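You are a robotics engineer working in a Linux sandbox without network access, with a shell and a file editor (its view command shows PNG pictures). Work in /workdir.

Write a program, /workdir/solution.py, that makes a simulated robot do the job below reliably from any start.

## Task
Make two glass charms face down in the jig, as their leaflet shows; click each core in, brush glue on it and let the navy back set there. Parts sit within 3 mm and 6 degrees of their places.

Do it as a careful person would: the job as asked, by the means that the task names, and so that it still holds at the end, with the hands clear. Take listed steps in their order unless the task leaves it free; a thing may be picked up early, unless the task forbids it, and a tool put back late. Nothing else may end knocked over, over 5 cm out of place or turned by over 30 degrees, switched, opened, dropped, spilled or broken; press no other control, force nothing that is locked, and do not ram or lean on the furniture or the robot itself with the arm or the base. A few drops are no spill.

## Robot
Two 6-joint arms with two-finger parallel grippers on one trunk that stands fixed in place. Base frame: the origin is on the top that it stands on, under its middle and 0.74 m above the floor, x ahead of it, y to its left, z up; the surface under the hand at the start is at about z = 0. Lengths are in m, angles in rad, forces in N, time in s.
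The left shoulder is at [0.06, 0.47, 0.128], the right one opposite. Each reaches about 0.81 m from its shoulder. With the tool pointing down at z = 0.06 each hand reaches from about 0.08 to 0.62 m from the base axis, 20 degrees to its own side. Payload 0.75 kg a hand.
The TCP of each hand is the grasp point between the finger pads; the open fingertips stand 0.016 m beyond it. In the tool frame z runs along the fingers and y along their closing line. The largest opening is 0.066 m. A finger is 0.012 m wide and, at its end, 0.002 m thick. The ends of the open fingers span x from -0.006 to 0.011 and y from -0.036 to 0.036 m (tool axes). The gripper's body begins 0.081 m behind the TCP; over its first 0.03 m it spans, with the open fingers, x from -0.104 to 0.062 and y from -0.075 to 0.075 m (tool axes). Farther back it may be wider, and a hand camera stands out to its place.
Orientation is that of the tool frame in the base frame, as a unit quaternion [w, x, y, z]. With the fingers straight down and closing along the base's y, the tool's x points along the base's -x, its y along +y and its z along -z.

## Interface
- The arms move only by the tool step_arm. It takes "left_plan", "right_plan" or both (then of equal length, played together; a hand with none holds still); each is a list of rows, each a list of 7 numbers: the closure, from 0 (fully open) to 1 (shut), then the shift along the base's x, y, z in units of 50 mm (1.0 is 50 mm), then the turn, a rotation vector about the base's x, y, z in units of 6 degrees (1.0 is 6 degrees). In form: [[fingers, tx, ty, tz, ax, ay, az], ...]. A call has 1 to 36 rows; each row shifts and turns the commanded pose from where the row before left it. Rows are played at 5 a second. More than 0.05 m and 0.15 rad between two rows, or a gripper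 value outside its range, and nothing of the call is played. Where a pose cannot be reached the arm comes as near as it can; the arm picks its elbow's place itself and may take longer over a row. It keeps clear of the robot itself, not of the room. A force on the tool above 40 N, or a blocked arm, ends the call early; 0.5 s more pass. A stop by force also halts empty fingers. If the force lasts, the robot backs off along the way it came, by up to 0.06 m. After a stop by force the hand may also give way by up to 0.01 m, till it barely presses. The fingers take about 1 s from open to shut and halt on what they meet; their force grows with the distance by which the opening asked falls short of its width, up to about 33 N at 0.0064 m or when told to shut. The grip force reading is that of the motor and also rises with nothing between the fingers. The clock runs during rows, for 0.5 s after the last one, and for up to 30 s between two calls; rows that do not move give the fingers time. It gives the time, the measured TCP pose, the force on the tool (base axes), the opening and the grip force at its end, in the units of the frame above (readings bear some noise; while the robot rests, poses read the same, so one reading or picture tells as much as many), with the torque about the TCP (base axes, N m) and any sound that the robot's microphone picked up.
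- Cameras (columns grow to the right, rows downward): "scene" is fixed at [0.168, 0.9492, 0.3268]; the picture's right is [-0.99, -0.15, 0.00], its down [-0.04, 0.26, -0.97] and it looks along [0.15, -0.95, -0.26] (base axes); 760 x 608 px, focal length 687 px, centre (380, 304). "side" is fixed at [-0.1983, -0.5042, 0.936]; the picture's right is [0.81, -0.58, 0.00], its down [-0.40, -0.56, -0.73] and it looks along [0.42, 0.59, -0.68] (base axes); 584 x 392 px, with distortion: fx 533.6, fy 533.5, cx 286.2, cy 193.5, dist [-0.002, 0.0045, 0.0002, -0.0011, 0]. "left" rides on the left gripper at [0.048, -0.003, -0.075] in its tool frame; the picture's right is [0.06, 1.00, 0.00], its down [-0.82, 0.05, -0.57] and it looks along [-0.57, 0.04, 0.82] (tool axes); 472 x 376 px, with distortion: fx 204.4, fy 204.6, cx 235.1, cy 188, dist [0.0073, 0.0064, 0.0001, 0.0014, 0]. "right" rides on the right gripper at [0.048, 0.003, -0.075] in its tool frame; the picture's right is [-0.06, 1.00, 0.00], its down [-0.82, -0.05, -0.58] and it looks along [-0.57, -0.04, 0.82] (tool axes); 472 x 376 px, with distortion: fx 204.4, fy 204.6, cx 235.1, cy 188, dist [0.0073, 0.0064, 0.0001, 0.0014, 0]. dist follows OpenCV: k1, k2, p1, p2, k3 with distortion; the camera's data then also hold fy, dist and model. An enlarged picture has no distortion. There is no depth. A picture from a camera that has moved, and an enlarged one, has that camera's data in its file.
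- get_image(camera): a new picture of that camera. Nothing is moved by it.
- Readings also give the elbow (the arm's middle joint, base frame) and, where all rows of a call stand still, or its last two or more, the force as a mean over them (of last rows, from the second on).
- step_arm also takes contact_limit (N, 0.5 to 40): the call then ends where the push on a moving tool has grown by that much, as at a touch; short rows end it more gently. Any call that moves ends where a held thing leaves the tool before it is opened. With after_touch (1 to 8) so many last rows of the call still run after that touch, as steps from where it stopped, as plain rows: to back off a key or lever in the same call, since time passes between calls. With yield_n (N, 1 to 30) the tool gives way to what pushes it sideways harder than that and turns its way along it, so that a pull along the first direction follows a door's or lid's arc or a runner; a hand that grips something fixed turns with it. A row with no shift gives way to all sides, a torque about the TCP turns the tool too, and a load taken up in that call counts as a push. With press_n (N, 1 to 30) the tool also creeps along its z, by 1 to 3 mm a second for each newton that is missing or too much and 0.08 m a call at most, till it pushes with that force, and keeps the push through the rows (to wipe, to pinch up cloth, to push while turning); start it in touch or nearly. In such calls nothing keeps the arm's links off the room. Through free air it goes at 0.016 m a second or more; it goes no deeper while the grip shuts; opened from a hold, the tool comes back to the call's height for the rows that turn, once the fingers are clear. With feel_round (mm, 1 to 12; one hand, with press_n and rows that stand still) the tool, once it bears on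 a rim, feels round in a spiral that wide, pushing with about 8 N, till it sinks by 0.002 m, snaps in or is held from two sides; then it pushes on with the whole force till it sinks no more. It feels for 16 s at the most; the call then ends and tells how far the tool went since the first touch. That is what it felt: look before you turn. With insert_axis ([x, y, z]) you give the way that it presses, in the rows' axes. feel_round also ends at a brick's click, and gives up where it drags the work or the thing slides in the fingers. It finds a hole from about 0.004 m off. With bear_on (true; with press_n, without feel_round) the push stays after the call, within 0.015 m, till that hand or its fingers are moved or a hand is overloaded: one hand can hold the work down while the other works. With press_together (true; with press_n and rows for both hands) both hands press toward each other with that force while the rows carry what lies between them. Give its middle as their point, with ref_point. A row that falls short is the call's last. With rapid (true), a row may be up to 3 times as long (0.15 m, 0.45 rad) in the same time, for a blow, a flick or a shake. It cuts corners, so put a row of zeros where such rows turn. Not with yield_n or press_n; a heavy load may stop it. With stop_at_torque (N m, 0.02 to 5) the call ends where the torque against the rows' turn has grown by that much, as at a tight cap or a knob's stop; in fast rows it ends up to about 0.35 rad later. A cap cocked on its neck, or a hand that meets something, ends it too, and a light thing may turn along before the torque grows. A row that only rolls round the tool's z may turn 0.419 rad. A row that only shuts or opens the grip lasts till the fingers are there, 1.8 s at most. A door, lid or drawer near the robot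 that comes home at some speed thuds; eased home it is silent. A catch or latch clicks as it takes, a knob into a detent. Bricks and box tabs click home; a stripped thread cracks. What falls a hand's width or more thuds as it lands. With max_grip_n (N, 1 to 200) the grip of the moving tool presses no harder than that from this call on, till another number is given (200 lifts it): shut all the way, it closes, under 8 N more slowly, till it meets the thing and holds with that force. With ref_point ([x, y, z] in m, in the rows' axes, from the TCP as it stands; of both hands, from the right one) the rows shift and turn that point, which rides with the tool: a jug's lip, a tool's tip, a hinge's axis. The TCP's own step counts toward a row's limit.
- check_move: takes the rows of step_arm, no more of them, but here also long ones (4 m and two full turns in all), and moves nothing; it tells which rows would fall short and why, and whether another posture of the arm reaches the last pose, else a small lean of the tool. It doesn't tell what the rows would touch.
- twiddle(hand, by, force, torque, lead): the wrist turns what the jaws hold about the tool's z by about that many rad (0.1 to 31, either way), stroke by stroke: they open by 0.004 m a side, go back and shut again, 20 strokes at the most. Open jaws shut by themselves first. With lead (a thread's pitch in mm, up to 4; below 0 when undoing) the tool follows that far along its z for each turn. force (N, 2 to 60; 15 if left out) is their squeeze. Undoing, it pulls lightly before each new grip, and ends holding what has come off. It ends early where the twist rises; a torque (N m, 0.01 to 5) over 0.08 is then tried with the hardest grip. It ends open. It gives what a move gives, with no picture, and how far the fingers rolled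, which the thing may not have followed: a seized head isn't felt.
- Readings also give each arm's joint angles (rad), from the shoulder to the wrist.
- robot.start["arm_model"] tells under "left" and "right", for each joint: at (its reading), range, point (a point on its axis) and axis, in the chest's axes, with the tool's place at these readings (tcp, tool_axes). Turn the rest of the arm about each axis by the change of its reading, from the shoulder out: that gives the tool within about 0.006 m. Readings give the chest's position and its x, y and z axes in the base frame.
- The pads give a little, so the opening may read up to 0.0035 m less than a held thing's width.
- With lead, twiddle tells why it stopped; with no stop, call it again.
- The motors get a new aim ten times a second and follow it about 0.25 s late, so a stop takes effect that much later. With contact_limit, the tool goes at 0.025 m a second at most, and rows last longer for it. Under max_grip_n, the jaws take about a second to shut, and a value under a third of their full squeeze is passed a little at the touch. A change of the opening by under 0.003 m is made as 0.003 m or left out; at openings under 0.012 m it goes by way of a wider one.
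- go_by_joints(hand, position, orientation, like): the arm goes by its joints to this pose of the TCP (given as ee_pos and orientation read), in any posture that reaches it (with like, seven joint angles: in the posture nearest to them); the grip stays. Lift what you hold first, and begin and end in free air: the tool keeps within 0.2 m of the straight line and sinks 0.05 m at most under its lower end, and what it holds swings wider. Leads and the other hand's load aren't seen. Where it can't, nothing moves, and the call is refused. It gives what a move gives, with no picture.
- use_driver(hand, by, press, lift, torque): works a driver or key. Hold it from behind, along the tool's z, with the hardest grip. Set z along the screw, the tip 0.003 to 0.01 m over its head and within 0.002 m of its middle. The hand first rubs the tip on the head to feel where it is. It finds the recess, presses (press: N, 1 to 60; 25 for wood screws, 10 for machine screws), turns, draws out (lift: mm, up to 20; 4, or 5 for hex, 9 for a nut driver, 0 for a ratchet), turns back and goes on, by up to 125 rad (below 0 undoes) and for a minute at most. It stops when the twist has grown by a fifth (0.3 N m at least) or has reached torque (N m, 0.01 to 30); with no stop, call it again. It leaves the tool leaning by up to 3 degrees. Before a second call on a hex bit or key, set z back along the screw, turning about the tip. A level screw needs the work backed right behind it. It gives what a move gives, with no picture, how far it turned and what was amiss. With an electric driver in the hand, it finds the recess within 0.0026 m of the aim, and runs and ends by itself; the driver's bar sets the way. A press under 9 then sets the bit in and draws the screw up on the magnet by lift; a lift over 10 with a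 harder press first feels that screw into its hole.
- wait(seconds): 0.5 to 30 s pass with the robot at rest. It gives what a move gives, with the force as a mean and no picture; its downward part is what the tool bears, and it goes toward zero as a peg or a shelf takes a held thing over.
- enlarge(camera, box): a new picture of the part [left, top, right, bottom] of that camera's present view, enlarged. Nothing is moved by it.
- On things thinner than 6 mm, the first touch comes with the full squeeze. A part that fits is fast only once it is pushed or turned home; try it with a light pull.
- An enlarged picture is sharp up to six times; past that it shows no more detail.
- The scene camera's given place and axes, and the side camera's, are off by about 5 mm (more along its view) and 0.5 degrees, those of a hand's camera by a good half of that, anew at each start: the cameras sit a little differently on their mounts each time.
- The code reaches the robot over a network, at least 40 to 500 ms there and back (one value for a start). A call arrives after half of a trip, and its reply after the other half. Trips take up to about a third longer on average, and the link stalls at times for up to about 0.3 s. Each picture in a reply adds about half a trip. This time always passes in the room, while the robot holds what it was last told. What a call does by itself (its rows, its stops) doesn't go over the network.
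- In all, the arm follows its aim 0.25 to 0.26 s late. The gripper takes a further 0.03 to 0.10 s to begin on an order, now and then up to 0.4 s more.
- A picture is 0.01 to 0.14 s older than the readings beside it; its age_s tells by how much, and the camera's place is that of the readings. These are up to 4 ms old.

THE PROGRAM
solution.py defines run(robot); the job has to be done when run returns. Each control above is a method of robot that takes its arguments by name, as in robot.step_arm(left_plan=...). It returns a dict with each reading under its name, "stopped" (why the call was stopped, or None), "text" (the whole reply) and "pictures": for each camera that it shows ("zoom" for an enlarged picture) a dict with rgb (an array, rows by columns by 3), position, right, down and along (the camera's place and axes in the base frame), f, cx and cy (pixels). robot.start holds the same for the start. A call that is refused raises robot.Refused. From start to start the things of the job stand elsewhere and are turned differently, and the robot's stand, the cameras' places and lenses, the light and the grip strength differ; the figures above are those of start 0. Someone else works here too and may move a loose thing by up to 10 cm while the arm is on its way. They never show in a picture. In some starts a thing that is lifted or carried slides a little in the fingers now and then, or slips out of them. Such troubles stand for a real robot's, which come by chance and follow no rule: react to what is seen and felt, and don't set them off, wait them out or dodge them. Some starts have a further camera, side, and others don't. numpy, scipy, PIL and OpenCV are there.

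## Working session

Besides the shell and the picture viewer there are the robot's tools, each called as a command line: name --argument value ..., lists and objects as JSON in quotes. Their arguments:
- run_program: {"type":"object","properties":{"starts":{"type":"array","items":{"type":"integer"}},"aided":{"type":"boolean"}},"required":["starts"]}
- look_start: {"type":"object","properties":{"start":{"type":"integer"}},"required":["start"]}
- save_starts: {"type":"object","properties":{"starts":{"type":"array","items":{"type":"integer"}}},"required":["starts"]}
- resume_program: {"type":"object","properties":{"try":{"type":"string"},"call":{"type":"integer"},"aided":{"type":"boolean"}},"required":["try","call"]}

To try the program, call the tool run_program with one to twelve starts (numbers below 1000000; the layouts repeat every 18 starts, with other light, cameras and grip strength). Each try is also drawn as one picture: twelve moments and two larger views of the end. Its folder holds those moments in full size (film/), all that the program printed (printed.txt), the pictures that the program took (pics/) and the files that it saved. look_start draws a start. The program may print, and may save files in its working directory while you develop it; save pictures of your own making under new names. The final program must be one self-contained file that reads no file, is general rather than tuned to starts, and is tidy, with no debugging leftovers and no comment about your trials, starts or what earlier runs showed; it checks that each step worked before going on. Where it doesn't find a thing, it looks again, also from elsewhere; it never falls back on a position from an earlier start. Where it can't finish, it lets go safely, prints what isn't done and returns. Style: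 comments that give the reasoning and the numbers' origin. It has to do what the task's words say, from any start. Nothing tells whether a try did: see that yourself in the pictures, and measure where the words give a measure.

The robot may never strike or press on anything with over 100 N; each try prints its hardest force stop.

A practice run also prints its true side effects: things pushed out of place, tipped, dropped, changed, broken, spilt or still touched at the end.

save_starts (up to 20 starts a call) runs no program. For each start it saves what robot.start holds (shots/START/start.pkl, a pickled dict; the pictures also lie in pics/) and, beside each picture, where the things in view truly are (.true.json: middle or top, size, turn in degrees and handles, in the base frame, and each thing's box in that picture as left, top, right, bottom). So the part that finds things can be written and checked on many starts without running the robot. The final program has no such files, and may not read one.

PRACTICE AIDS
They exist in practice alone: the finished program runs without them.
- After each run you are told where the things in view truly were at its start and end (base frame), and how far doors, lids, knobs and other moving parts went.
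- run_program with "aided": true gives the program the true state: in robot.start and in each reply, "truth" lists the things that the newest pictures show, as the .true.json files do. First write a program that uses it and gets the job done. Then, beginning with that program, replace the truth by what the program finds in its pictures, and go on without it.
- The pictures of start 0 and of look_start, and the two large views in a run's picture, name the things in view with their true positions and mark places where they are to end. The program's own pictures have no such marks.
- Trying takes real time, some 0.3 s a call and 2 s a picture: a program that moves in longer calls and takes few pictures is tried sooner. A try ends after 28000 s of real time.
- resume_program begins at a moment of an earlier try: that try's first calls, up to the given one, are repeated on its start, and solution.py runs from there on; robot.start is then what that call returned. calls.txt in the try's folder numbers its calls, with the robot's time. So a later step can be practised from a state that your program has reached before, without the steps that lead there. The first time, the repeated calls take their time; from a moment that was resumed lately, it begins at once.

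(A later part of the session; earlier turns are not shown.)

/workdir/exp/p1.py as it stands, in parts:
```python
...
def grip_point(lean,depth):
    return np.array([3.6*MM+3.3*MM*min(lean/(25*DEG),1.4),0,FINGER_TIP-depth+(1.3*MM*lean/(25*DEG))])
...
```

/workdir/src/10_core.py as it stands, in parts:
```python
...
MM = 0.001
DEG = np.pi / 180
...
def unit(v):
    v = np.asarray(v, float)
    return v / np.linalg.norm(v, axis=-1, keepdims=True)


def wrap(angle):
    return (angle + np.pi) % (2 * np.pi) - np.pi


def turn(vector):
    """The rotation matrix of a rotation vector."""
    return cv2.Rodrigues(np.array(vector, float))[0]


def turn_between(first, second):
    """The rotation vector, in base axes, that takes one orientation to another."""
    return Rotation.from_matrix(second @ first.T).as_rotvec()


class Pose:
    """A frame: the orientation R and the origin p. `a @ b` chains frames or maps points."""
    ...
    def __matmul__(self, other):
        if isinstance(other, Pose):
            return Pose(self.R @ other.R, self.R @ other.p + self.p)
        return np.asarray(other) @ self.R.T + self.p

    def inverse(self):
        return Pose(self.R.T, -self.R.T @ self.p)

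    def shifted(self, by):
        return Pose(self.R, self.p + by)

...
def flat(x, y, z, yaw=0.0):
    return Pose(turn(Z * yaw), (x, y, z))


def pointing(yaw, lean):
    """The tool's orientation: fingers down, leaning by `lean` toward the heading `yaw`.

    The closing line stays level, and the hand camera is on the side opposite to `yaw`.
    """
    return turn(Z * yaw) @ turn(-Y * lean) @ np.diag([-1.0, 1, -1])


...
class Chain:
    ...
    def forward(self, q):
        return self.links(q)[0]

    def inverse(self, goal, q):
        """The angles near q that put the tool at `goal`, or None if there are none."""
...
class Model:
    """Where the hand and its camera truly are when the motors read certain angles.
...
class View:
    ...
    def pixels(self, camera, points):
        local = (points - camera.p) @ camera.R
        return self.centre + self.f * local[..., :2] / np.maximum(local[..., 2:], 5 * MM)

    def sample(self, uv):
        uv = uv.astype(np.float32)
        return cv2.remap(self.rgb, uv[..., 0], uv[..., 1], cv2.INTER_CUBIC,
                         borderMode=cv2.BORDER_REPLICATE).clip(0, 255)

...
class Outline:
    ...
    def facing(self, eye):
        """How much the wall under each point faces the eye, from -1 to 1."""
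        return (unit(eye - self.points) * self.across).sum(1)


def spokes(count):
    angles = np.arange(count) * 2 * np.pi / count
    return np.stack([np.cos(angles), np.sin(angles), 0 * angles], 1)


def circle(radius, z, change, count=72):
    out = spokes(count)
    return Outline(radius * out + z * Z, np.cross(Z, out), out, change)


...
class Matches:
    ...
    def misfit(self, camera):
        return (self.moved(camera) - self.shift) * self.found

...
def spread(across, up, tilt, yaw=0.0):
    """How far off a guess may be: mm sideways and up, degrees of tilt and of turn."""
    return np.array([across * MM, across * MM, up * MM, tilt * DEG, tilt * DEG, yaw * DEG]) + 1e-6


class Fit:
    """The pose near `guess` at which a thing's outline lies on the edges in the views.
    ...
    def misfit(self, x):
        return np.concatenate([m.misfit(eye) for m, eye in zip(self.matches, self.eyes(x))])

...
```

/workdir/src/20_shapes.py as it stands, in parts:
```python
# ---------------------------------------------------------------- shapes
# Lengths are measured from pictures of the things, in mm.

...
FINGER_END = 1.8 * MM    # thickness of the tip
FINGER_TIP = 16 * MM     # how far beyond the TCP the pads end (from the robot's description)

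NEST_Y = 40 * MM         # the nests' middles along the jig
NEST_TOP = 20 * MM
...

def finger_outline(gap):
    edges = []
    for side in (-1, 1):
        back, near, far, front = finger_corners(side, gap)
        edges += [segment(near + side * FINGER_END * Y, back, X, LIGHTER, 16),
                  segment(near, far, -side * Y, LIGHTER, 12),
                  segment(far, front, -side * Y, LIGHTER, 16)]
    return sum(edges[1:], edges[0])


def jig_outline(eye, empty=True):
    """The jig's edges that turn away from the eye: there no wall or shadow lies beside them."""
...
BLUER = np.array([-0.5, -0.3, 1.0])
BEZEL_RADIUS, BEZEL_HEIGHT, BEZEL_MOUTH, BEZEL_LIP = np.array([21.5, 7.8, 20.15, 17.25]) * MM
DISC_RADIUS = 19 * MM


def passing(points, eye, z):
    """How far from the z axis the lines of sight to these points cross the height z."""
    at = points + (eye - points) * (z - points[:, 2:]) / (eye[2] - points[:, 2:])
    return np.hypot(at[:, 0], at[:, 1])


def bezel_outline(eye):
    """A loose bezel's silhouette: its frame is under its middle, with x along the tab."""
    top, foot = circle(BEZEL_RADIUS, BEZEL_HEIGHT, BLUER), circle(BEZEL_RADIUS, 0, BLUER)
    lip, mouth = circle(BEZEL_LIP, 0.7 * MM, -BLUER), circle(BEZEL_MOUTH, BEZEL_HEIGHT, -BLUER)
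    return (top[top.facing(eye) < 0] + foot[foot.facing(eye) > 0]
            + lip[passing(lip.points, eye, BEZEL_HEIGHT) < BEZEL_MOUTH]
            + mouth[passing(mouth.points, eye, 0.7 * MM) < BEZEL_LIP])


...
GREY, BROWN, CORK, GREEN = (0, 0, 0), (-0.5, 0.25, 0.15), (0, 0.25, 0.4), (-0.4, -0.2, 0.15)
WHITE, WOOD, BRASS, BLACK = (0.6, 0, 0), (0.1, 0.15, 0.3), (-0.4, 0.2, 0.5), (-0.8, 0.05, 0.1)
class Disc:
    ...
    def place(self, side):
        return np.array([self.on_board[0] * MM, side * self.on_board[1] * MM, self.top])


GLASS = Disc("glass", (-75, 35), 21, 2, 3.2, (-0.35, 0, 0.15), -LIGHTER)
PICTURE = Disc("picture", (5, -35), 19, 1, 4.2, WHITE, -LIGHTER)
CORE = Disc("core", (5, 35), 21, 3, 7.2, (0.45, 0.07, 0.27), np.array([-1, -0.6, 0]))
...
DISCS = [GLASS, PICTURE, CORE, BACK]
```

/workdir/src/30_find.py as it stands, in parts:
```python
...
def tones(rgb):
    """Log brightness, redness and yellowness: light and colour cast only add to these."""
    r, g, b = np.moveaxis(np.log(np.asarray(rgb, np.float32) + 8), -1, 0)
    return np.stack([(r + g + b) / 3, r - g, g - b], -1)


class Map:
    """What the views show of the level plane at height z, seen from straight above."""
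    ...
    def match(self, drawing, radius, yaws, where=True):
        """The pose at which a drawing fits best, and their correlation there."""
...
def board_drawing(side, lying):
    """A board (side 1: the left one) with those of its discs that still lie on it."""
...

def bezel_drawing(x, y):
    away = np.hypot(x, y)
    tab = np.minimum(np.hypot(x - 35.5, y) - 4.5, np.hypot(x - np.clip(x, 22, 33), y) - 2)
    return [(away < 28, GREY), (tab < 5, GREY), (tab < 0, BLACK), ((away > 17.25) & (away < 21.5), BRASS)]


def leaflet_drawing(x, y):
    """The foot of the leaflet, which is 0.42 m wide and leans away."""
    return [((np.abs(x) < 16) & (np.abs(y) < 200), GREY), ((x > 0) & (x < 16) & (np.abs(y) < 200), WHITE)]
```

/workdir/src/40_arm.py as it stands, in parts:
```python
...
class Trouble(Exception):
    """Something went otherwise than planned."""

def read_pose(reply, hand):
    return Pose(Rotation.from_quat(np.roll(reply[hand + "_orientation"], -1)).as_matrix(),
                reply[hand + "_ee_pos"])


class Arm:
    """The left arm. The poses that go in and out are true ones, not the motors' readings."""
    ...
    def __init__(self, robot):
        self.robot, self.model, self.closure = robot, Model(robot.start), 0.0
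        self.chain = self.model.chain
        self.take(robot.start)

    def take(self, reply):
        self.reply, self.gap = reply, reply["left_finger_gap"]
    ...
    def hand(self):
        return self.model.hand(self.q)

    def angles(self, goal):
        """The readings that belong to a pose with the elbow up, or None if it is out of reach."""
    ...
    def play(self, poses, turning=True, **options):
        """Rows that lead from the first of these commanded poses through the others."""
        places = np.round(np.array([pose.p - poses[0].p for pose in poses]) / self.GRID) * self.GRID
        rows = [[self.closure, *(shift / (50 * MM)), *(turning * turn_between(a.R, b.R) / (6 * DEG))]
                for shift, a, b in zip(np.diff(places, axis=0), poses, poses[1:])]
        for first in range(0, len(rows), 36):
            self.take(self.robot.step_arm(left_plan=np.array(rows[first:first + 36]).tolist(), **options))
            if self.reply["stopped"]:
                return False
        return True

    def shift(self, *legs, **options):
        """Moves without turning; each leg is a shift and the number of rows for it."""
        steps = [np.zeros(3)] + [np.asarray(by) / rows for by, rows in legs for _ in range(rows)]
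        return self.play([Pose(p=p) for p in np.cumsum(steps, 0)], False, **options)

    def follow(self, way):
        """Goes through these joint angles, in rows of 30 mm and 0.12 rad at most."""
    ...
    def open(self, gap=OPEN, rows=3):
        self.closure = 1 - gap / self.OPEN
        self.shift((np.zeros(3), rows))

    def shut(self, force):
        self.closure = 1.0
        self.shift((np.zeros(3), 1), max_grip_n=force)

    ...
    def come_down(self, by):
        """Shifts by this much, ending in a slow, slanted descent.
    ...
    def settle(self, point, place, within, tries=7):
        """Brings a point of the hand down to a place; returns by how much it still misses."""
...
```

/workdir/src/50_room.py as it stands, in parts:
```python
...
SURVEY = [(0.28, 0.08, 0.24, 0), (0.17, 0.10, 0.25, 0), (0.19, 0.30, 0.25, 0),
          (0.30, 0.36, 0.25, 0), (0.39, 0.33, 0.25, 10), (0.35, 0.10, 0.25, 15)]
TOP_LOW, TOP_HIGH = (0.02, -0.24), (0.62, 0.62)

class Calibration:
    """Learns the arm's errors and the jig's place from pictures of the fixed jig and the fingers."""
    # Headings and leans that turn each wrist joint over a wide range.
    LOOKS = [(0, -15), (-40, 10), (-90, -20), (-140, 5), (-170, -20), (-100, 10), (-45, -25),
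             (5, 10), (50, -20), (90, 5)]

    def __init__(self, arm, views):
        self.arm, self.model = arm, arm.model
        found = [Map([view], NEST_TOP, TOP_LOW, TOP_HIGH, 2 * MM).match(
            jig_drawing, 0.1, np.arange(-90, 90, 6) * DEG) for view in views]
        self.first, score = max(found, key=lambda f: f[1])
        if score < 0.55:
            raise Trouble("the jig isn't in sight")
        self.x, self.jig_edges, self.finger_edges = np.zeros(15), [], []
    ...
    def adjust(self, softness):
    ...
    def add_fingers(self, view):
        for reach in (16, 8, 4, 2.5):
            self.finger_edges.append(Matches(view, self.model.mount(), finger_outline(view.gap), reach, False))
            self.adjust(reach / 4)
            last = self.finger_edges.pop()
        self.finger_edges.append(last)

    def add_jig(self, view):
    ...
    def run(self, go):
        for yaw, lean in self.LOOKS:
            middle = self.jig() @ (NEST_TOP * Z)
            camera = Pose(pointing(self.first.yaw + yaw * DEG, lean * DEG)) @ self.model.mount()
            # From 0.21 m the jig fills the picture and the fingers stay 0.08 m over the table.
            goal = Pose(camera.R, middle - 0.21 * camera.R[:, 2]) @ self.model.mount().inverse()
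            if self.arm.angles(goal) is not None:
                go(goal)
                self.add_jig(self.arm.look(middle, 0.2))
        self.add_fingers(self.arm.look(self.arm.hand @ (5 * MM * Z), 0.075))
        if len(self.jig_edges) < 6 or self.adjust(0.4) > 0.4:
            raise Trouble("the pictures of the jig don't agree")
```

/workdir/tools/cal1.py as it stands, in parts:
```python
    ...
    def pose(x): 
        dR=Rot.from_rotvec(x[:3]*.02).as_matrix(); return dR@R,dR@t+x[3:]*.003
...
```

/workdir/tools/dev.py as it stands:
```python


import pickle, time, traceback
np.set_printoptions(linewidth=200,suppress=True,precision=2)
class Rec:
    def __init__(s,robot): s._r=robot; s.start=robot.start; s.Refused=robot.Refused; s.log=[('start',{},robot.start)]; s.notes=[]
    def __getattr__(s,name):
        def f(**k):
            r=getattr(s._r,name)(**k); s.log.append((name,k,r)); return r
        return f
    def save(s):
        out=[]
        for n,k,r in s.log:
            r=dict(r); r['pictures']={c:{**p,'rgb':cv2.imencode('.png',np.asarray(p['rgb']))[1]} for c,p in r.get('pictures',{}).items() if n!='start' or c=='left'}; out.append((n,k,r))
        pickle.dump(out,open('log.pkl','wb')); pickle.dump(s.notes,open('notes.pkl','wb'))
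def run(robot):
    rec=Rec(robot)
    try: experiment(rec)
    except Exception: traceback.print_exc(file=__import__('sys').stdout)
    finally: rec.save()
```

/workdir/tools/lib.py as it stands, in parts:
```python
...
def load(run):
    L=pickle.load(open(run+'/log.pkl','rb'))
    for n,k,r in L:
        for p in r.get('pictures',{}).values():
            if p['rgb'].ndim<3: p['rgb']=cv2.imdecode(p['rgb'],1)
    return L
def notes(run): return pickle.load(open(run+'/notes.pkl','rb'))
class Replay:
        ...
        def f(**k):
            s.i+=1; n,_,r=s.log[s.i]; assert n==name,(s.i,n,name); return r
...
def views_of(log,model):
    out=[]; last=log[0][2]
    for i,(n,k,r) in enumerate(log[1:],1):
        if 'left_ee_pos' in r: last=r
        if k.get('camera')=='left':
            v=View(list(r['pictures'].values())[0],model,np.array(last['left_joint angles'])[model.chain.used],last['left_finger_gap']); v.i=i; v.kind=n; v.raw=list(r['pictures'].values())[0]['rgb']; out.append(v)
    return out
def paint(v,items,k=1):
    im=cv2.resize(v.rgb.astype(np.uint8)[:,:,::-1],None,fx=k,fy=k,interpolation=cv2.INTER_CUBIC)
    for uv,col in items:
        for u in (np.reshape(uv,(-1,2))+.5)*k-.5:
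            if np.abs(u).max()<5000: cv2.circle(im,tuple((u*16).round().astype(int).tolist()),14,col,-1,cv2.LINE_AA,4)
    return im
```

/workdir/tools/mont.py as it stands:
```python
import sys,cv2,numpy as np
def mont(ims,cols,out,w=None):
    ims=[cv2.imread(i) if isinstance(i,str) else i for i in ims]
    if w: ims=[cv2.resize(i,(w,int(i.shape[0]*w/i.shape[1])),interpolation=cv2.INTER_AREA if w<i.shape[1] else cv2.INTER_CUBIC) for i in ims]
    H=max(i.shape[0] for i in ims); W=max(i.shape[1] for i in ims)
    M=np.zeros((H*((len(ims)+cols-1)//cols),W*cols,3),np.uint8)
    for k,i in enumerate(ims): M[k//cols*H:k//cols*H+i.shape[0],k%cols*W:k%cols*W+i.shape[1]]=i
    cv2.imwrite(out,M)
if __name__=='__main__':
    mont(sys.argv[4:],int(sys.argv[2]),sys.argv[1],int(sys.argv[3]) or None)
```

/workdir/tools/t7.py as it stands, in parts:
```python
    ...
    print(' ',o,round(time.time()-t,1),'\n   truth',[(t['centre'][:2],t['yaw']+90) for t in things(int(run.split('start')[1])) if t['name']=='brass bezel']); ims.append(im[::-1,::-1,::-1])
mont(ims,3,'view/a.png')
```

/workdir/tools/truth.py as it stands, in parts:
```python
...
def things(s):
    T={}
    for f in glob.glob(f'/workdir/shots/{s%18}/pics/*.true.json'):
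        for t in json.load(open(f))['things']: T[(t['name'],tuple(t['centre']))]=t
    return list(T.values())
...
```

```bash
cd /workdir && python - <<'E'
s=open('src/30_find.py').read()
i=s.index("def bezel_drawing"); j=s.index("def leaflet_drawing")
s=s[:i]+'''def bezel_drawing(x, y):
    away = np.hypot(x, y)
    return [(away < 28, GREY), ((away > 17.25) & (away < 21.5), BRASS)]


'''+s[j:]
s+='''

def find_tab(views, bezel):
    """The bezel's pose with x along its dark tab, and how clearly the tab stands out."""
    # Points down the middle of the stem and the head, and how far beside them the tab ends.
    reach, half = np.array([[23.5, 26, 28.5, 31, 34, 35, 38], [4, 4.5, 5, 5, 7, 7.5, 6.5]]) * MM
    local = np.stack([np.stack([reach, k * half + j * MM, 0 * reach + TAB_TOP], 1)
                      for k, j in ((-1, 0), (0, -1), (0, 1), (1, 0))])
    points = np.stack([bezel @ Pose(turn(Z * a * DEG)) @ local for a in range(360)]).reshape(360, -1, 3)
    total, count = 0, 0
    for view in views:
        uv = view.pixels(view.camera, points)
        light = tones(view.sample(uv))[..., 0].reshape(360, 4, -1)
        free = view.free(uv).reshape(360, 4, -1).all(1)
        # Darker than both sides: the edge of a shadow or a board is darker than one only.
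        darker = np.minimum(light[:, 0], light[:, 3]) - light[:, 1:3].mean(1)
        total, count = total + (darker.clip(0, 0.6) * free).sum(1), count + free.sum(1)
    score = gaussian_filter1d(total / np.maximum(count, 4), 2, mode="wrap")
    return bezel @ Pose(turn(Z * score.argmax() * DEG)), score.max()
'''
open('src/30_find.py','w').write(s)
s=open('src/20_shapes.py').read()
s=s.replace('''DISC_RADIUS = 19 * MM
''','''TAB_TOP, DISC_RADIUS = 7.3 * MM, 19 * MM
''')
s=s.replace('''def bezel_outline(eye):
    """A loose bezel's silhouette: its frame is under its middle, with x along the tab."""
    top, foot = circle(BEZEL_RADIUS, BEZEL_HEIGHT, BLUER), circle(BEZEL_RADIUS, 0, BLUER)
    lip, mouth = circle(BEZEL_LIP, 0.7 * MM, -BLUER), circle(BEZEL_MOUTH, BEZEL_HEIGHT, -BLUER)
    return (top[top.facing(eye) < 0] + foot[foot.facing(eye) > 0]
            + lip[passing(lip.points, eye, BEZEL_HEIGHT) < BEZEL_MOUTH]
''','''def silhouette(eye, radius, low, high, change):
    """Of an upright cylinder: the far half of its top edge and the near half of its foot."""
    top, foot = circle(radius, high, change), circle(radius, low, change)
    return top[top.facing(eye) < 0] + foot[foot.facing(eye) > 0]


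def bezel_outside(eye):
    """A bezel's frame is under its middle, with x along the tab."""
    return silhouette(eye, BEZEL_RADIUS, 0, BEZEL_HEIGHT, BLUER)


def bezel_outline(eye):
    """An empty bezel's outside, and the hole through it."""
    lip, mouth = circle(BEZEL_LIP, 0.7 * MM, -BLUER), circle(BEZEL_MOUTH, BEZEL_HEIGHT, -BLUER)
    return (bezel_outside(eye) + lip[passing(lip.points, eye, BEZEL_HEIGHT) < BEZEL_MOUTH]
''')
s=s.replace('''        return np.array([self.on_board[0] * MM, side * self.on_board[1] * MM, self.top])
''','''        return np.array([self.on_board[0] * MM, side * self.on_board[1] * MM, self.top])

    def outline(self, eye):
        return silhouette(eye, DISC_RADIUS, -self.rim, 0, self.change)
''')
s=s.replace('''def finger_outline(gap):''','''def grip_point(lean, height):
    """The middle of the pads at this height over their lowest corner, in the tool frame."""
    back = min(height / max(np.sin(lean), 1e-6), PAD_WIDTH) / 2
    return PAD_CORNER - [back, 0, (height - back * np.sin(lean)) / np.cos(lean)]


def finger_points(gap):
    """Points on the fingers' last 25 mm, in the tool frame."""
    half = gap / 2 / MM
    rings = [(15.8, -1.7, 9.5, 2), (11, -3.5, 10, 4.2), (5, -5.5, 11, 7), (-10, -10.5, 13.5, 13)]
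    return np.array([(x, side * (half + y), z) for z, front, back, thick in rings for side in (-1, 1)
                     for x in np.linspace(front, back, 4) for y in (0, thick)]) * MM


# The gripper's body, with the motor's box and the camera (the robot's description and pictures).
BODY_POINTS = np.array([(x, y, z) for x in np.linspace(-115, 65, 10) for y in np.linspace(-75, 75, 9)
                        for z in (-81, -135)] + [(x, y, -45) for x in (-20, 20) for y in (-60, 0, 60)]) * MM


def finger_outline(gap):''')
s=s.replace('''FINGER_TIP = 16 * MM     # how far beyond the TCP the pads end (from the robot's description)
''','''PAD_CORNER, PAD_WIDTH = np.array([9.3, 0, 15.8]) * MM, 11 * MM    # the corner on the camera's side
''')
open('src/20_shapes.py','w').write(s)

s=open('src/40_arm.py').read()
s=s.replace('''def read_pose(''','''class Dropped(Trouble):
    """The held thing has left the fingers."""


def read_pose(''')
s=s.replace('''        self.chain = self.model.chain
''','''        self.chain = self.model.chain
        # What each joint loses when it turns round (rad); a first figure that each lift corrects.
        self.slack = np.array([0, 27, 15, 0, 7, 0]) * 1e-3
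''')
s=s.replace('''            if self.reply["stopped"]:
                return False
''','''            if "left the tool" in (self.reply["stopped"] or ""):
                raise Dropped("the held thing has left the fingers")
            if self.reply["stopped"]:
                return False
''')
s+='''
    def rise(self, by):
        """Goes straight up after a descent.

        Left alone, the wrist would start before the stickier shoulder and elbow and drag the
        fingertips 5 mm sideways. So each joint's slack is taken up first, the shoulder's
        with a little to spare: by itself it lifts nearly straight.
        """
        start, q = self.chain.forward(self.q), self.q
        way = [q]
        for height in np.linspace(0, by, 2 + int(by / (6 * MM)))[1:]:
            step = self.chain.inverse(start.shifted(height * Z), way[-1])
            if step is None:
                break
            way.append(step)
        sense = np.sign(way[-1] - q)
        slack = sense * (self.slack + [0, 0.004, 0, 0, 0, 0])
        way = [q, q + slack / 2] + [step + slack for step in way]
        if not self.play([self.chain.forward(step) for step in way]):
            raise Trouble("the hand was held back: " + str(self.reply["stopped"]))
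        lost = np.clip((way[-1] - self.q) * sense, self.slack / 2, self.slack * 1.5)
        self.slack += 0.3 * (lost - self.slack)
'''
open('src/40_arm.py','w').write(s)
s=open('src/50_room.py').read()
s=s.replace('''class Calibration:''','''class Block:
    """Something standing on the table: a rectangle with a rounded border, up to a height."""

    def __init__(self, pose, half, radius, top):
        self.back, self.half, self.radius, self.top = pose.inverse(), np.array(half) * MM, radius * MM, top * MM

    def distance(self, points):
        local = self.back @ points
        beside = np.linalg.norm((np.abs(local[..., :2]) - self.half).clip(0), axis=-1) - self.radius
        return np.maximum(beside, local[..., 2] - self.top)


class Slope:
    """The leaflets, which stand in a row and lean back by 32 degrees."""

    def __init__(self, foot):
        self.foot, self.out = foot.p, foot.R @ [-np.cos(32 * DEG), 0, np.sin(32 * DEG)]

    def distance(self, points):
        return (points - self.foot) @ self.out


def clearance(obstacles, points):
    return min(obstacle.distance(points).min() for obstacle in obstacles)


class Calibration:''')
s=s.replace('''    # Headings and leans that turn each wrist joint over a wide range.
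    LOOKS = [(0, -15), (-40, 10), (-90, -20), (-140, 5), (-170, -20), (-100, 10), (-45, -25),
             (5, 10), (50, -20), (90, 5)]
''','''    # Headings and leans that turn each wrist joint over a wide range, and distances from which
    # the jig fills the picture. The close ones come last, when the errors are roughly known.
    LOOKS = [(0, -15, 0.21), (-90, -20, 0.21), (-140, 5, 0.21), (-170, -20, 0.19), (-100, 10, 0.21),
             (-45, -25, 0.19), (5, 10, 0.21), (50, -20, 0.19), (90, 0, 0.19), (20, -5, 0.16),
             (-50, 10, 0.18), (-70, -5, 0.15)]
''')
s=s.replace("for yaw, lean in self.LOOKS:","for yaw, lean, distance in self.LOOKS:").replace('''            # From 0.21 m the jig fills the picture and the fingers stay 0.08 m over the table.
''','').replace("middle - 0.21 *","middle - distance *")
open('src/50_room.py','w').write(s)
E
cat > src/60_job.py <<'E'


# ---------------------------------------------------------------- the job

SIDES = (1, -1)     # the left and the right nest, each with its board
HOVER = 35 * MM


def note(*_):
    pass


class Grasp:
    """How a thing is held: the tool's pose in the thing's frame, and the opening to come with."""

    def __init__(self, yaw, lean, grip, height, gap):
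        R = pointing(yaw, lean)
        self.point, self.gap = grip_point(lean, height), gap
        self.tool = Pose(R, grip * Z - R @ self.point)


class Bench:
    """The left arm, what it knows of the things on the table, and its ways between them."""

    def __init__(self, robot):
        self.robot, self.arm = robot, Arm(robot)
        self.jig, self.leaflet, self.boards, self.bezels = None, None, {}, []
        self.stacks = {side: [] for side in SIDES}      # what lies on each nest
        self.load = np.zeros((0, 3))                    # points of the held thing, in the tool frame

    def lying(self, side):
        return [kind for kind in DISCS if kind not in self.stacks[side]]

    def nest(self, side, jig=None):
        return (jig or self.jig) @ flat(0, side * NEST_Y, NEST_TOP)

    def obstacles(self, but=None):
        """All that stands on the table, but for what lies at this place."""
        table = flat(0, 0, self.jig.p[2] if self.jig else 0)
        fixed, loose = [Block(table, (2000, 2000), 0, 0), Block(table, (0, 0), 60, 1000)], []
        if self.leaflet:
            fixed.append(Slope(self.leaflet))
        if self.jig:
            fixed += [Block(self.jig, (40, 80), 0, 12), Block(self.jig, (12, 104), 0, 7)]
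            for side in SIDES:
                fixed.append(Block(self.nest(side), (0, 0), 30, 0))
                fixed += [Block(self.nest(side).shifted(self.jig.R @ pin), (0, 0), 2, 6) for pin in PINS]
        for side, board in self.boards.items():
            extra = board @ flat(74 * MM, side * 38 * MM, 0)
            fixed += [Block(board, (107.5, 70), 0, 8), Block(extra, (0, 0), 25, 25 if side > 0 else 46)]
            if side < 0:
                loose.append((extra.p, Block(extra, (0, 0), 13, 124)))
            for kind in DISCS:
                stand = board @ flat(*kind.place(side)[:2], 0)
                loose.append((stand.p, Block(stand, (0, 0), 19 if kind in self.lying(side) else 16, 21)))
        loose += [(bezel.p, Block(bezel, (0, 0), 21.5, 8)) for bezel in self.bezels]
        return fixed + [block for p, block in loose if but is None or np.hypot(*(p - but)[:2]) > 15 * MM]

    def raised(self, pose, height):
        """The angles for a pose lifted to a height, leaning outward as far as the reach needs."""
        axis = unit(np.cross(pose.p - self.arm.chain.points[0], Z))
        for lean in np.arange(0, 41, 4) * DEG:
            q = self.arm.angles(Pose(turn(axis * lean) @ pose.R, (*pose.p[:2], max(height, pose.p[2]))))
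            if q is not None:
                return q
        raise Trouble("a place is out of reach")

    def go(self, goal):
        """Up, across and down to a pose in free air, over the lowest way that is clear."""
        arm, obstacles = self.arm, self.obstacles()
        points = np.vstack([finger_points(arm.gap), BODY_POINTS, self.load])
        start = arm.hand
        for height in (0.06, 0.09, 0.13, 0.17, 0.21, 0.26):
            up = [self.raised(start, z) for z in np.arange(height, start.p[2], -0.04)[::-1]]
            down = [self.raised(goal, z) for z in [*np.arange(height, goal.p[2], -0.04), 0]]
            across = np.linspace(([arm.q] + up)[-1], down[0], 25)
            room = [clearance(obstacles, arm.model.hand(q) @ points) for q in across]
            # The arm trails and sags by up to 15 mm on its way.
            if min(room) > min(25 * MM, room[0] - 3 * MM, room[-1] - 3 * MM) and min(room) > 15 * MM:
                return arm.follow([arm.q] + up + down)
        raise Trouble("there is no clear way")

    def hover(self, goal):
        """Comes to rest at a pose; a second short move takes out the first one's 2 degrees of lag."""
        arm, above = self.arm, goal.shifted(10 * MM * Z)
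        if np.linalg.norm(arm.hand.p - goal.p) > 0.04 or np.linalg.norm(turn_between(arm.hand.R, goal.R)) > 0.3:
            self.go(above)
        arm.follow([arm.q, self.raised(above, 0)])
        arm.come_down(goal.p - arm.hand.p)

    def possible(self, goal, gap, obstacles, margin):
        """Whether the hand can come down to this pose, with the fingers clear by a margin."""
        return (clearance(obstacles, goal @ finger_points(gap)) > margin
                and clearance(obstacles, goal @ BODY_POINTS) > 12 * MM
                and all(self.within_reach(goal.shifted(z * Z)) for z in (HOVER + 15 * MM, 0)))

    def within_reach(self, goal):
        q = self.arm.angles(goal)
        # A nearly straight elbow or wrist can't set the hand finely.
        return q is not None and q[2] > 0.5 and q[4] > 0.3

    def prepare(self):
        """Parks the right arm, learns the left arm's errors and finds the things."""
        right = read_pose(self.robot.start, "right").p
        if right[1] > -0.3:
            way = np.array([0.33, -0.40, 0.26]) - right
            rows = int(np.linalg.norm(way) / 0.03) + 1
            self.robot.step_arm(right_plan=[[0, *(way / rows / (50 * MM)).tolist(), 0, 0, 0]] * rows)
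        self.arm.open(rows=1)
        views = self.survey()
        calibration = Calibration(self.arm, views)
        self.jig = calibration.first
        calibration.run(self.go)
        self.jig = calibration.jig()
        note("cal", calibration.x, self.jig.R, self.jig.p)
        self.find_things(views)

    def survey(self):
        views = []
        for x, y, z, lean in SURVEY:
            self.go(Pose(pointing(0, lean * DEG), (x, y, z)))
            views.append(self.arm.look())
        return views

    def find_things(self, views):
        table = self.jig.p[2] * Z
        foot, score = Map(views, table[2], TOP_LOW, TOP_HIGH, 3 * MM).match(
            leaflet_drawing, 0.201, np.arange(-30, 31, 2) * DEG)
        if score < 0.5:
            raise Trouble("the leaflet isn't in sight")
        self.leaflet = foot
        plan = Map(views, table[2] + 8 * MM, TOP_LOW, TOP_HIGH, 3 * MM)
        for side in SIDES:
            drawing = board_drawing(side, self.lying(side))
            board, score = plan.match(drawing, 0.136, np.arange(-180, 180, 6) * DEG)
            if score < 0.45:
                raise Trouble("a board isn't in sight")
            board, _ = Map(views, table[2] + 8 * MM, board.p - 0.15, board.p + 0.15, 1.5 * MM).match(
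                drawing, 0.136, board.yaw + np.arange(-5, 5.1, 1) * DEG)
            self.boards[side] = board.shifted(table)
        plan = Map(views, table[2] + 5 * MM, TOP_LOW, TOP_HIGH, 1.5 * MM)
        rounds = [self.nest(side).p for side in SIDES] + [
            board @ place for side, board in self.boards.items()
            for place in [kind.place(side) for kind in DISCS] + [np.array([74, side * 38, 0]) * MM]]
        where = self.leaflet.inverse().__matmul__(plan.points)[..., 0] < -15 * MM
        self.bezels = []
        for place in rounds:
            where &= np.linalg.norm((plan.points - place)[..., :2], axis=-1) > 22 * MM
        for _ in range(2 - sum(map(bool, self.stacks.values()))):
            bezel, score = plan.match(bezel_drawing, 0.029, [0], where)
            where &= np.linalg.norm(plan.points - bezel.p, axis=-1) > 30 * MM
            print('bezel', bezel.p * 1e3, score)
            self.bezels.append(bezel.shifted(table))
E
cat >> src/20_shapes.py <<'E'
PINS = 24.3 * MM * spokes(8)[1::2]
E
cat > src/70_steps.py <<'E'


class Job(Bench):
    """The leaflet's steps."""

    def choose(self, grasps, thing, place, width):
        """The first of these grasps that works both where the thing lies and at its place."""
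        here, there = self.obstacles(but=thing.p), self.obstacles()
        for grasp in grasps:
            if (self.possible(thing @ grasp.tool, grasp.gap, here, 1.5 * MM)
                    and self.possible(place @ grasp.tool, width + 6 * MM, there, 0.7 * MM)):
                return grasp
        return None

    def pick(self, thing, grasp, force, width):
        """Takes a thing from the hover over it; returns its pose in the tool frame."""
        arm = self.arm
        arm.open(grasp.gap, 1)
        miss = arm.settle(grasp.point, thing @ grasp.tool @ grasp.point, np.array([1, 1, 0.6]) * MM)
        arm.shut(force)
        print('   pick miss', miss * 1e3, 'gap', arm.gap)
        if not -3 * MM < arm.gap - width < 1 * MM:
            raise Dropped("the fingers didn't close on it")
        held = arm.hand.inverse() @ thing
        held.p[1] = 0       # the fingers centre it
        before = arm.hand
        arm.rise(HOVER)
        print('   rose', (arm.hand.p - before.p) * 1e3, arm.slack * 1e3)
        return held

    def aim(self, side, held, outline):
        """Hovers beside a nest, where one picture shows the jig and the held thing."""
        arm, nest = self.arm, self.nest(side)
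        tool = nest @ held.inverse()
        ahead = unit(tool.R[:, 0] * [-1, -1, 0])
        self.hover(tool.shifted(40 * MM * Z + 30 * MM * ahead))
        view = arm.look(nest @ (20 * MM * Z) + 12 * MM * ahead, 0.095)
        jig = Fit([view], lambda eye: jig_outline(eye, not self.stacks[side]), self.jig, spread(0.8, 0.6, 0))
        # Between the pads it can slide and rock, but not move or tilt across them.
        thing = Fit([view], outline, arm.hand @ held, np.array([1.5 * MM, 0.15 * MM, 1 * MM, 0.3 * DEG, 2.5 * DEG, 1e-6]), arm.hand.R)
        nest = self.nest(side, jig.pose)
        fits = [jig, thing]
        if self.stacks[side]:
            bezel = Fit([view], bezel_outside, nest, spread(0.6, 0, 0))
            fits.append(bezel)
            print('   bezel on nest', (nest.inverse() @ bezel.pose.p) * 1e3, round(bezel.support, 2))
            nest = bezel.pose
        new = arm.hand.inverse() @ thing.pose
        print('   jig', (jig.pose.p - self.jig.p) * 1e3, round(jig.support, 2), 'held moved', (new.p - held.p) * 1e3,
              turn_between(held.R, new.R) / DEG, round(thing.support, 2))
        note('fits', *fits)
        return nest, new

    def set_bezel(self, side):
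        arm = self.arm
        guess = min(self.bezels, key=lambda bezel: -side * bezel.p[1])
        away = guess.p - arm.chain.points[0]
        looks = [Grasp(np.arctan2(away[1], away[0]) + yaw * DEG, lean * DEG, 20 * MM, 0, arm.OPEN)
                 for lean in range(0, 41, 5) for yaw in (0, -30, 30, -60, 60)]
        look = next(g for g in looks if self.possible((guess @ g.tool).shifted(10 * MM * Z), g.gap, self.obstacles(), 5 * MM))
        self.hover((guess @ look.tool).shifted(HOVER))
        view = arm.look(guess.p, 0.11)
        fit = Fit([view], bezel_outline, guess, spread(5, 3, 6))
        bezel, clear = find_tab([view], fit.pose)
        note('fits', fit)
        print('bezel', bezel.p * 1e3, round(bezel.slant / DEG), 'tab', round(bezel.yaw / DEG), round(clear, 2), round(fit.support, 2))
        options = [(lean / 10 + abs(yaw) / 25 + (depth < 4) + (gap < 55) + flip / 1000,
                    Grasp((yaw + flip) * DEG, lean * DEG, BEZEL_HEIGHT - (depth - 2) * MM, 2 * MM, gap * MM))
                   for lean in range(0, 36, 5) for yaw in range(-50, 51, 10) for flip in (0, 180)
                   for depth in (5, 3.5) for gap in (56, 50)]
        grasp = self.choose([g for _, g in sorted(options, key=lambda o: o[0])], bezel,
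                            self.nest(side).shifted(2 * MM * Z), 2 * BEZEL_RADIUS)
        if grasp is None:
            raise Trouble("no grasp")
        self.hover((bezel @ grasp.tool).shifted(HOVER))
        second = arm.look(bezel.p, 0.1)
        fit = Fit([second], bezel_outline, bezel, spread(1.5, 0.7, 2))
        note('fits', fit)
        print('   again', (fit.pose.p - bezel.p) * 1e3, round(fit.pose.slant / DEG), round(fit.support, 2))
        bezel, clear = find_tab([view, second], fit.pose)
        held = self.pick(bezel, grasp, 12, 2 * BEZEL_RADIUS)
        self.bezels.remove(guess)
        nest, held = self.aim(side, held, bezel_outline)
        miss = arm.settle(held.p, nest.p + 6.5 * MM * Z, np.array([0.55, 0.55, 1]) * MM)
        arm.shift((-4 * MM * Z, 8))
        print('   miss', miss * 1e3, 'down', (arm.hand @ held.p - nest.p) * 1e3, arm.force)
        arm.open(50 * MM, 1)
        arm.rise(HOVER)
        self.stacks[side].append('bezel')
        self.check(side, None)

    def check(self, side, kind):
        arm, nest = self.arm, self.nest(side)
        arm.open(rows=2)
        view = arm.look(nest.p + 5 * MM * Z, 0.085)
        jig = Fit([view], lambda eye: jig_outline(eye, False), self.jig, spread(0.8, 0.6, 0))
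        nest = self.nest(side, jig.pose)
        bezel = Fit([view], bezel_outside, nest, spread(0.6, 0, 0))
        tab, clear = find_tab([view], bezel.pose)
        note('fits', jig, bezel)
        print('   after: bezel', (nest.inverse() @ bezel.pose.p) * 1e3, round(bezel.support, 2), 'tab', round(wrap(tab.yaw - nest.yaw) / DEG), round(clear, 2))
        note('truth', nest.p)

    def set_disc(self, side, kind):
        arm, board = self.arm, self.boards[side]
        guess = board @ Pose(p=kind.place(side))
        place = self.nest(side).shifted((BEZEL_HEIGHT + 3 * MM + kind.rim / 2) * Z)
        away = place.p - arm.chain.points[0]
        radial = (np.arctan2(away[1], away[0]) - place.yaw) / DEG
        options = [(lean / 5 + abs(yaw - radial) / 40 + 3 * (abs(abs(yaw) - 90) < 25),
                    Grasp(yaw * DEG, lean * DEG, -kind.rim / 2, 2 * MM, 52 * MM))
                   for lean in range(0, 41, 5) for yaw in range(-180, 180, 15)]
        grasp = self.choose([g for _, g in sorted(options, key=lambda o: o[0])], guess, place, 2 * DISC_RADIUS)
        if grasp is None:
            raise Trouble("no grasp")
        self.hover((guess @ grasp.tool).shifted(HOVER))
        fit = Fit([arm.look(guess.p, 0.08)], kind.outline, guess, spread(4, 0.7, 0.5))
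        note('fits', fit)
        print(kind.name, side, (fit.pose.p - guess.p) * 1e3, round(fit.support, 2), 'yaw', round(np.arctan2(-grasp.tool.R[0, 1], grasp.tool.R[1, 1]) / DEG), 'lean', round(180 - grasp.tool.slant / DEG))
        held = self.pick(fit.pose, grasp, 4, 2 * DISC_RADIUS)
        bezel, held = self.aim(side, held, kind.outline)
        over = (arm.hand.R @ (held.p - PAD_CORNER))[2]
        miss = arm.settle(held.p, bezel.p + (BEZEL_HEIGHT + 1 * MM + over) * Z, np.array([0.45, 0.45, 0.8]) * MM)
        print('   miss', miss * 1e3, 'over', over * 1e3, arm.force)
        arm.open(46 * MM, 1)
        arm.rise(HOVER)
        self.stacks[side].append(kind)
        self.check(side, kind)
E
cat >> tools/dev.py <<'E'
REC=[]
def note(tag,*a):
    rec=REC[0]; i=len(rec.log)-1
    if tag=='cal': rec.notes.append((tag,)+a); print('cal',a[0]*1e3)
    elif tag=='fits':
        rec.notes.append((i,tag,[(m.view.pixels(f.pose.inverse()@c,m.points),f.on_edge[:len(m.points)]) for f in a if hasattr(f,'on_edge') for m,c in zip(f.matches[-1:],f.cameras[-1:])]))
    elif tag=='truth':
        T=[t for t in rec.log[-1][2].get('truth',[]) if np.hypot(*(np.array(t['centre'])-a[0])[:2])<.025]
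        if T: print('   TRUE',' '.join('%s(%d,%d y%d t%d z%d)'%(t['name'][:3],round(t['centre'][0]*1e3),round(t['centre'][1]*1e3),t['yaw'],t['tilt'],round(t['foot_top_z'][1]*1e3)) for t in T))
    else: rec.notes.append((i,tag)+a)
E
sed -i 's/    rec=Rec(robot)/    rec=Rec(robot); REC[:]=[rec]/' tools/dev.py
cat > tools/see.py <<'E'
from lib import *
# usage: see.py run [cols] [slice or call numbers]  : noted pictures with overlays
run=sys.argv[1]; cols=int(sys.argv[2]) if len(sys.argv)>2 else 5
log=load('runs/'+run); N={n[0]:n for n in notes('runs/'+run)}; ims=[]
I=[i for i,(n,k,r) in enumerate(log) if i and r.get('pictures') and i in N]
if len(sys.argv)>3: I=eval('I['+sys.argv[3]+']') if ':' in sys.argv[3] else [int(i) for i in sys.argv[3].split(',')]
w=min(944,1760//cols)
for i in I:
    im=list(log[i][2]['pictures'].values())[0]['rgb'][:,:,::-1]; k=w/im.shape[1]; im=cv2.resize(im,None,fx=k,fy=k,interpolation=cv2.INTER_AREA if k<1 else cv2.INTER_CUBIC); n=N.get(i,(i,''))
    if n[1]=='fits':
        for uv,ok in n[2]:
            for u,o in list(zip((uv+.5)*k-.5,ok))[::1 if k>1 else 2]: cv2.circle(im,tuple((u*16).round().astype(int).tolist()),14,(255,0,255) if o else (255,255,0),-1,cv2.LINE_AA,4)
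    cv2.putText(im,f'{i} {n[1] if n[1]!="fits" else ""}',(5,22),0,.7,(0,0,255),2); ims.append(im)
mont(ims,cols,'view/a.png')
E
cat > exp/p2.py <<'E'
def experiment(robot):
    J=Job(robot); J.prepare(); arm=J.arm
    for side in SIDES: J.set_bezel(side)
    for kind in DISCS[:3]:
        for side in SIDES: J.set_disc(side,kind)
    arm.shut(30)
    for side in SIDES:
        nest=J.nest(side); g=Grasp(-.8,0,BEZEL_HEIGHT+1*MM,0,0); J.hover((nest@g.tool).shifted(.02*Z))
        arm.settle(g.point,nest@((BEZEL_HEIGHT+3*MM)*Z),np.ones(3)*1.5*MM)
        for n in (5,10,18,26):
            arm.shift((np.zeros(3),5),press_n=n); r=arm.reply
            print('press',n,(arm.hand@g.point-nest.p)*1e3,arm.force,r['time'],r['stopped'],r['text'].split('chest axes')[1].split('\n')[1:])
        arm.shift((.05*Z,4)); J.check(side,None); arm.shut(30)
E
./mk.sh exp/p2.py
```

```text
built
```

run_program --starts '[10,15]' --aided true

```text
start 10: the program ran to its end; ended at 85 s after 42 calls; force stops 0; side effects: none; picture: runs/017_start10/film.png
truly, at the start (base frame, m): brass bezel middle [0.408, 0.092, 0.004], turned -137.0 degrees; glass cabochon middle [0.212, 0.45, 0.018], turned -88.0 degrees; picture disc middle [0.294, 0.383, 0.019], turned -88.0 degrees; navy card back middle [0.366, 0.385, 0.019], turned -88.0 degrees; brass bezel middle [0.144, 0.102, 0.004], turned 92.0 degrees; glass cabochon middle [0.25, -0.08, 0.018], turned -90.0 degrees; picture disc middle [0.33, -0.01, 0.019], turned -90.0 degrees; navy card back middle [0.402, -0.01, 0.019], turned -90.0 degrees; inked core middle [0.292, 0.453, 0.02], turned -88.0 degrees; inked core middle [0.33, -0.08, 0.02], turned -90.0 degrees; album page middle [0.375, -0.463, 0.017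], turned -90.0 degrees; album page middle [0.375, -0.551, 0.017], turned -90.0 degrees; album front cover middle [0.375, -0.375, 0.018], turned -90.0 degrees; album leaflet middle [0.559, -0.375, 0.133], turned -90.0 degrees; page board middle [0.375, -0.375, 0.008], turned -90.0 degrees; nut board middle [0.245, -0.525, 0.004], turned -90.0 degrees
truly, at the end (base frame, m): brass bezel middle [0.408, 0.092, 0.004], turned -137.0 degrees; glass cabochon middle [0.212, 0.45, 0.018], turned -88.0 degrees; picture disc middle [0.294, 0.383, 0.019], turned -88.0 degrees; navy card back middle [0.366, 0.385, 0.019], turned -88.0 degrees; brass bezel middle [0.144, 0.102, 0.004], turned 92.0 degrees; glass cabochon middle [0.25, -0.08, 0.018], turned -90.0 degrees; picture disc middle [0.33, -0.01, 0.019], turned -90.0 degrees; navy card back middle [0.402, -0.01, 0.019], turned -90.0 degrees; inked core middle [0.292, 0.453, 0.02], turned -88.0 degrees; inked core middle [0.33, -0.08, 0.02], turned -90.0 degrees; album page middle [0.375, -0.463, 0.017], turned -90.0 degrees; album page middle [0.375, -0.551, 0.017], turned -90.0 degrees; album front cover middle [0.375, -0.375, 0.018], turned -90.0 degrees; album leaflet middle [0.559, -0.375, 0.133], turned -90.0 degrees; page board middle [0.375, -0.375, 0.008], turned -90.0 degrees; right layer board middle [0.325, -0.045, 0.022], turned -90.0 degrees
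cal [ -1.25   1.65   0.42   2.19  -1.58  -0.53 -11.68  -0.2   31.67  28.25 -16.58 -16.57 -11.22   2.45  -5.77]
bezel [393.5  94.5   0. ] 0.7311977
bezel [144.5 100.5   0. ] 0.50902146
bezel [144.7  100.    -0.46] 1 tab 178 0.43 0.79
Traceback (most recent call last):
  File "solution.py", line 1144, in run
    try: experiment(rec)
         ~~~~~~~~~~^^^^^
  File "solution.py", line 1159, in experiment
    for side in SIDES: J.set_bezel(side)
                       ~~~~~~~~~~~^^^^^^
  File "solution.py", line 1072, in set_bezel
    raise Trouble("no grasp")
<run_path>.Trouble: no grasp

start 15: the program ran to its end; ended at 85 s after 42 calls; force stops 0; side effects: none; picture: runs/017_start15/film.png
truly, at the start (base frame, m): brass bezel middle [0.417, 0.176, 0.004], turned 149.0 degrees; glass cabochon middle [0.22, 0.432, 0.018], turned -110.0 degrees; picture disc middle [0.27, 0.339, 0.019], turned -110.0 degrees; navy card back middle [0.338, 0.314, 0.019], turned -110.0 degrees; brass bezel middle [0.148, 0.194, 0.004], turned -136.0 degrees; glass cabochon middle [0.228, -0.063, 0.018], turned -100.0 degrees; picture disc middle [0.319, -0.008, 0.019], turned -100.0 degrees; navy card back middle [0.39, -0.02, 0.019], turned -100.0 degrees; inked core middle [0.295, 0.404, 0.02], turned -110.0 degrees; inked core middle [0.307, -0.077, 0.02], turned -100.0 degrees; album page middle [0.375, -0.463, 0.017], turned -90.0 degrees; album page middle [0.375, -0.551, 0.017], turned -90.0 degrees; album front cover middle [0.375, -0.375, 0.018], turned -90.0 degrees; album leaflet middle [0.559, -0.375, 0.133], turned -90.0 degrees; page board middle [0.375, -0.375, 0.008], turned -90.0 degrees; nut board middle [0.245, -0.525, 0.004], turned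 -90.0 degrees
truly, at the end (base frame, m): brass bezel middle [0.417, 0.176, 0.004], turned 149.0 degrees; glass cabochon middle [0.22, 0.432, 0.018], turned -110.0 degrees; picture disc middle [0.27, 0.339, 0.019], turned -110.0 degrees; navy card back middle [0.338, 0.314, 0.019], turned -110.0 degrees; brass bezel middle [0.148, 0.194, 0.004], turned -136.0 degrees; glass cabochon middle [0.228, -0.063, 0.018], turned -100.0 degrees; picture disc middle [0.319, -0.008, 0.019], turned -100.0 degrees; navy card back middle [0.39, -0.02, 0.019], turned -100.0 degrees; inked core middle [0.295, 0.404, 0.02], turned -110.0 degrees; inked core middle [0.307, -0.077, 0.02], turned -100.0 degrees; album page middle [0.375, -0.463, 0.017], turned -90.0 degrees; left layer board middle [0.278, 0.373, 0.009], turned -110.0 degrees; album page middle [0.375, -0.551, 0.017], turned -90.0 degrees; album front cover middle [0.375, -0.375, 0.018], turned -90.0 degrees; album leaflet middle [0.559, -0.375, 0.133], turned -90.0 degrees; page board middle [0.375, -0.375, 0.008], turned -90.0 degrees
cal [  3.09   0.08  -1.47  -3.59  -3.85  -3.93   7.3   -0.71 -61.65  -2.07  32.84  16.75  15.29  -0.17  14.2 ]
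bezel [428.  193.5   0. ] 0.7247114
bezel [147.5 205.5   0. ] 0.70362806
bezel [145.98 202.92  -6.01] 6 tab -41 0.35 0.53
Traceback (most recent call last):
  File "solution.py", line 1144, in run
    try: experiment(rec)
         ~~~~~~~~~~^^^^^
  File "solution.py", line 1159, in experiment
    for side in SIDES: J.set_bezel(side)
                       ~~~~~~~~~~~^^^^^^
  File "solution.py", line 1072, in set_bezel
    raise Trouble("no grasp")
<run_path>.Trouble: no grasp
```

```bash
cd /workdir && sed -i 's/\.shifted(HOVER)/.shifted(HOVER * Z)/' src/70_steps.py && cat > tools/t8.py <<'E'
from lib import *
ims=[]
for run in sys.argv[1:]:
    log=load('runs/'+run); A=Arm(Replay(log)); M=A.model; V=views_of(log,M); S=V[:6]
    C=Calibration(A,S[:2]); Zs=V[6:19]; print(run,[round(float(C.add_jig(v).support),2) for v in Zs[:-1]]); C.add_fingers(Zs[-1])
    for sp in(.25,1,.25):
        Model.SPREAD[6:8]=sp*DEG; print(sp,round(C.adjust(.4),3),C.x*1e3,[float(np.median(np.abs(m.misfit(C.jig().inverse()@m.view.camera))).round(1)) for m in C.jig_edges])
    v=V[19]; n=[n for n in notes('runs/'+run) if n[1:2]==('fits',) ] if 0 else notes('runs/'+run)[1]
    ims.append(paint(v,[(n[2][0][0],(255,0,255))],1.8))
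mont(ims,2,'view/a.png')
E
python tools/t8.py 017_start10 017_start15
```

```text
017_start10 [1.0, 0.91, 0.97, 0.97, 0.99, 0.99, 0.94, 1.0, 0.96, 1.0, 0.99, 0.95]
0.25 0.101 [ -1.25   1.65   0.42   2.18  -1.58  -0.53 -11.68  -0.21  31.67  28.25 -16.59 -12.57   4.78   2.45  -5.79] [0.2, 0.4, 0.5, 0.5, 0.3, 0.2, 0.3, 0.3, 0.4, 0.3, 0.3, 0.2]
1 0.101 [ -1.26   1.63   0.42   2.04  -1.55  -0.61 -12.46   0.07  31.66  28.27 -16.78 -12.58   4.81   2.66  -5.88] [0.2, 0.4, 0.5, 0.5, 0.2, 0.2, 0.3, 0.3, 0.4, 0.3, 0.3, 0.2]
0.25 0.101 [ -1.25   1.65   0.42   2.18  -1.58  -0.53 -11.68  -0.21  31.67  28.25 -16.59 -12.57   4.78   2.45  -5.79] [0.2, 0.4, 0.5, 0.5, 0.3, 0.2, 0.3, 0.3, 0.4, 0.3, 0.3, 0.2]
017_start15 [0.96, 0.98, 0.97, 0.97, 0.96, 1.0, 0.93, 1.0, 0.99, 0.99, 0.99, 0.94]
0.25 0.084 [  3.09   0.08  -1.47  -3.59  -3.85  -3.93   7.3   -0.71 -61.65  -2.07  32.84  16.75  15.29  -0.17  14.2 ] [0.3, 0.2, 0.1, 0.2, 0.2, 0.3, 0.5, 0.4, 0.3, 0.2, 0.2, 0.3]
1 0.083 [  3.1    0.09  -1.47  -3.5   -3.89  -3.87   7.79  -0.93 -61.64  -2.04  32.98  16.77  15.27  -0.29  14.28] [0.3, 0.2, 0.1, 0.2, 0.2, 0.3, 0.5, 0.4, 0.3, 0.2, 0.2, 0.3]
0.25 0.084 [  3.09   0.08  -1.47  -3.59  -3.85  -3.93   7.3   -0.71 -61.65  -2.07  32.84  16.75  15.29  -0.17  14.2 ] [0.3, 0.2, 0.1, 0.2, 0.2, 0.3, 0.5, 0.4, 0.3, 0.2, 0.2, 0.3]
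```

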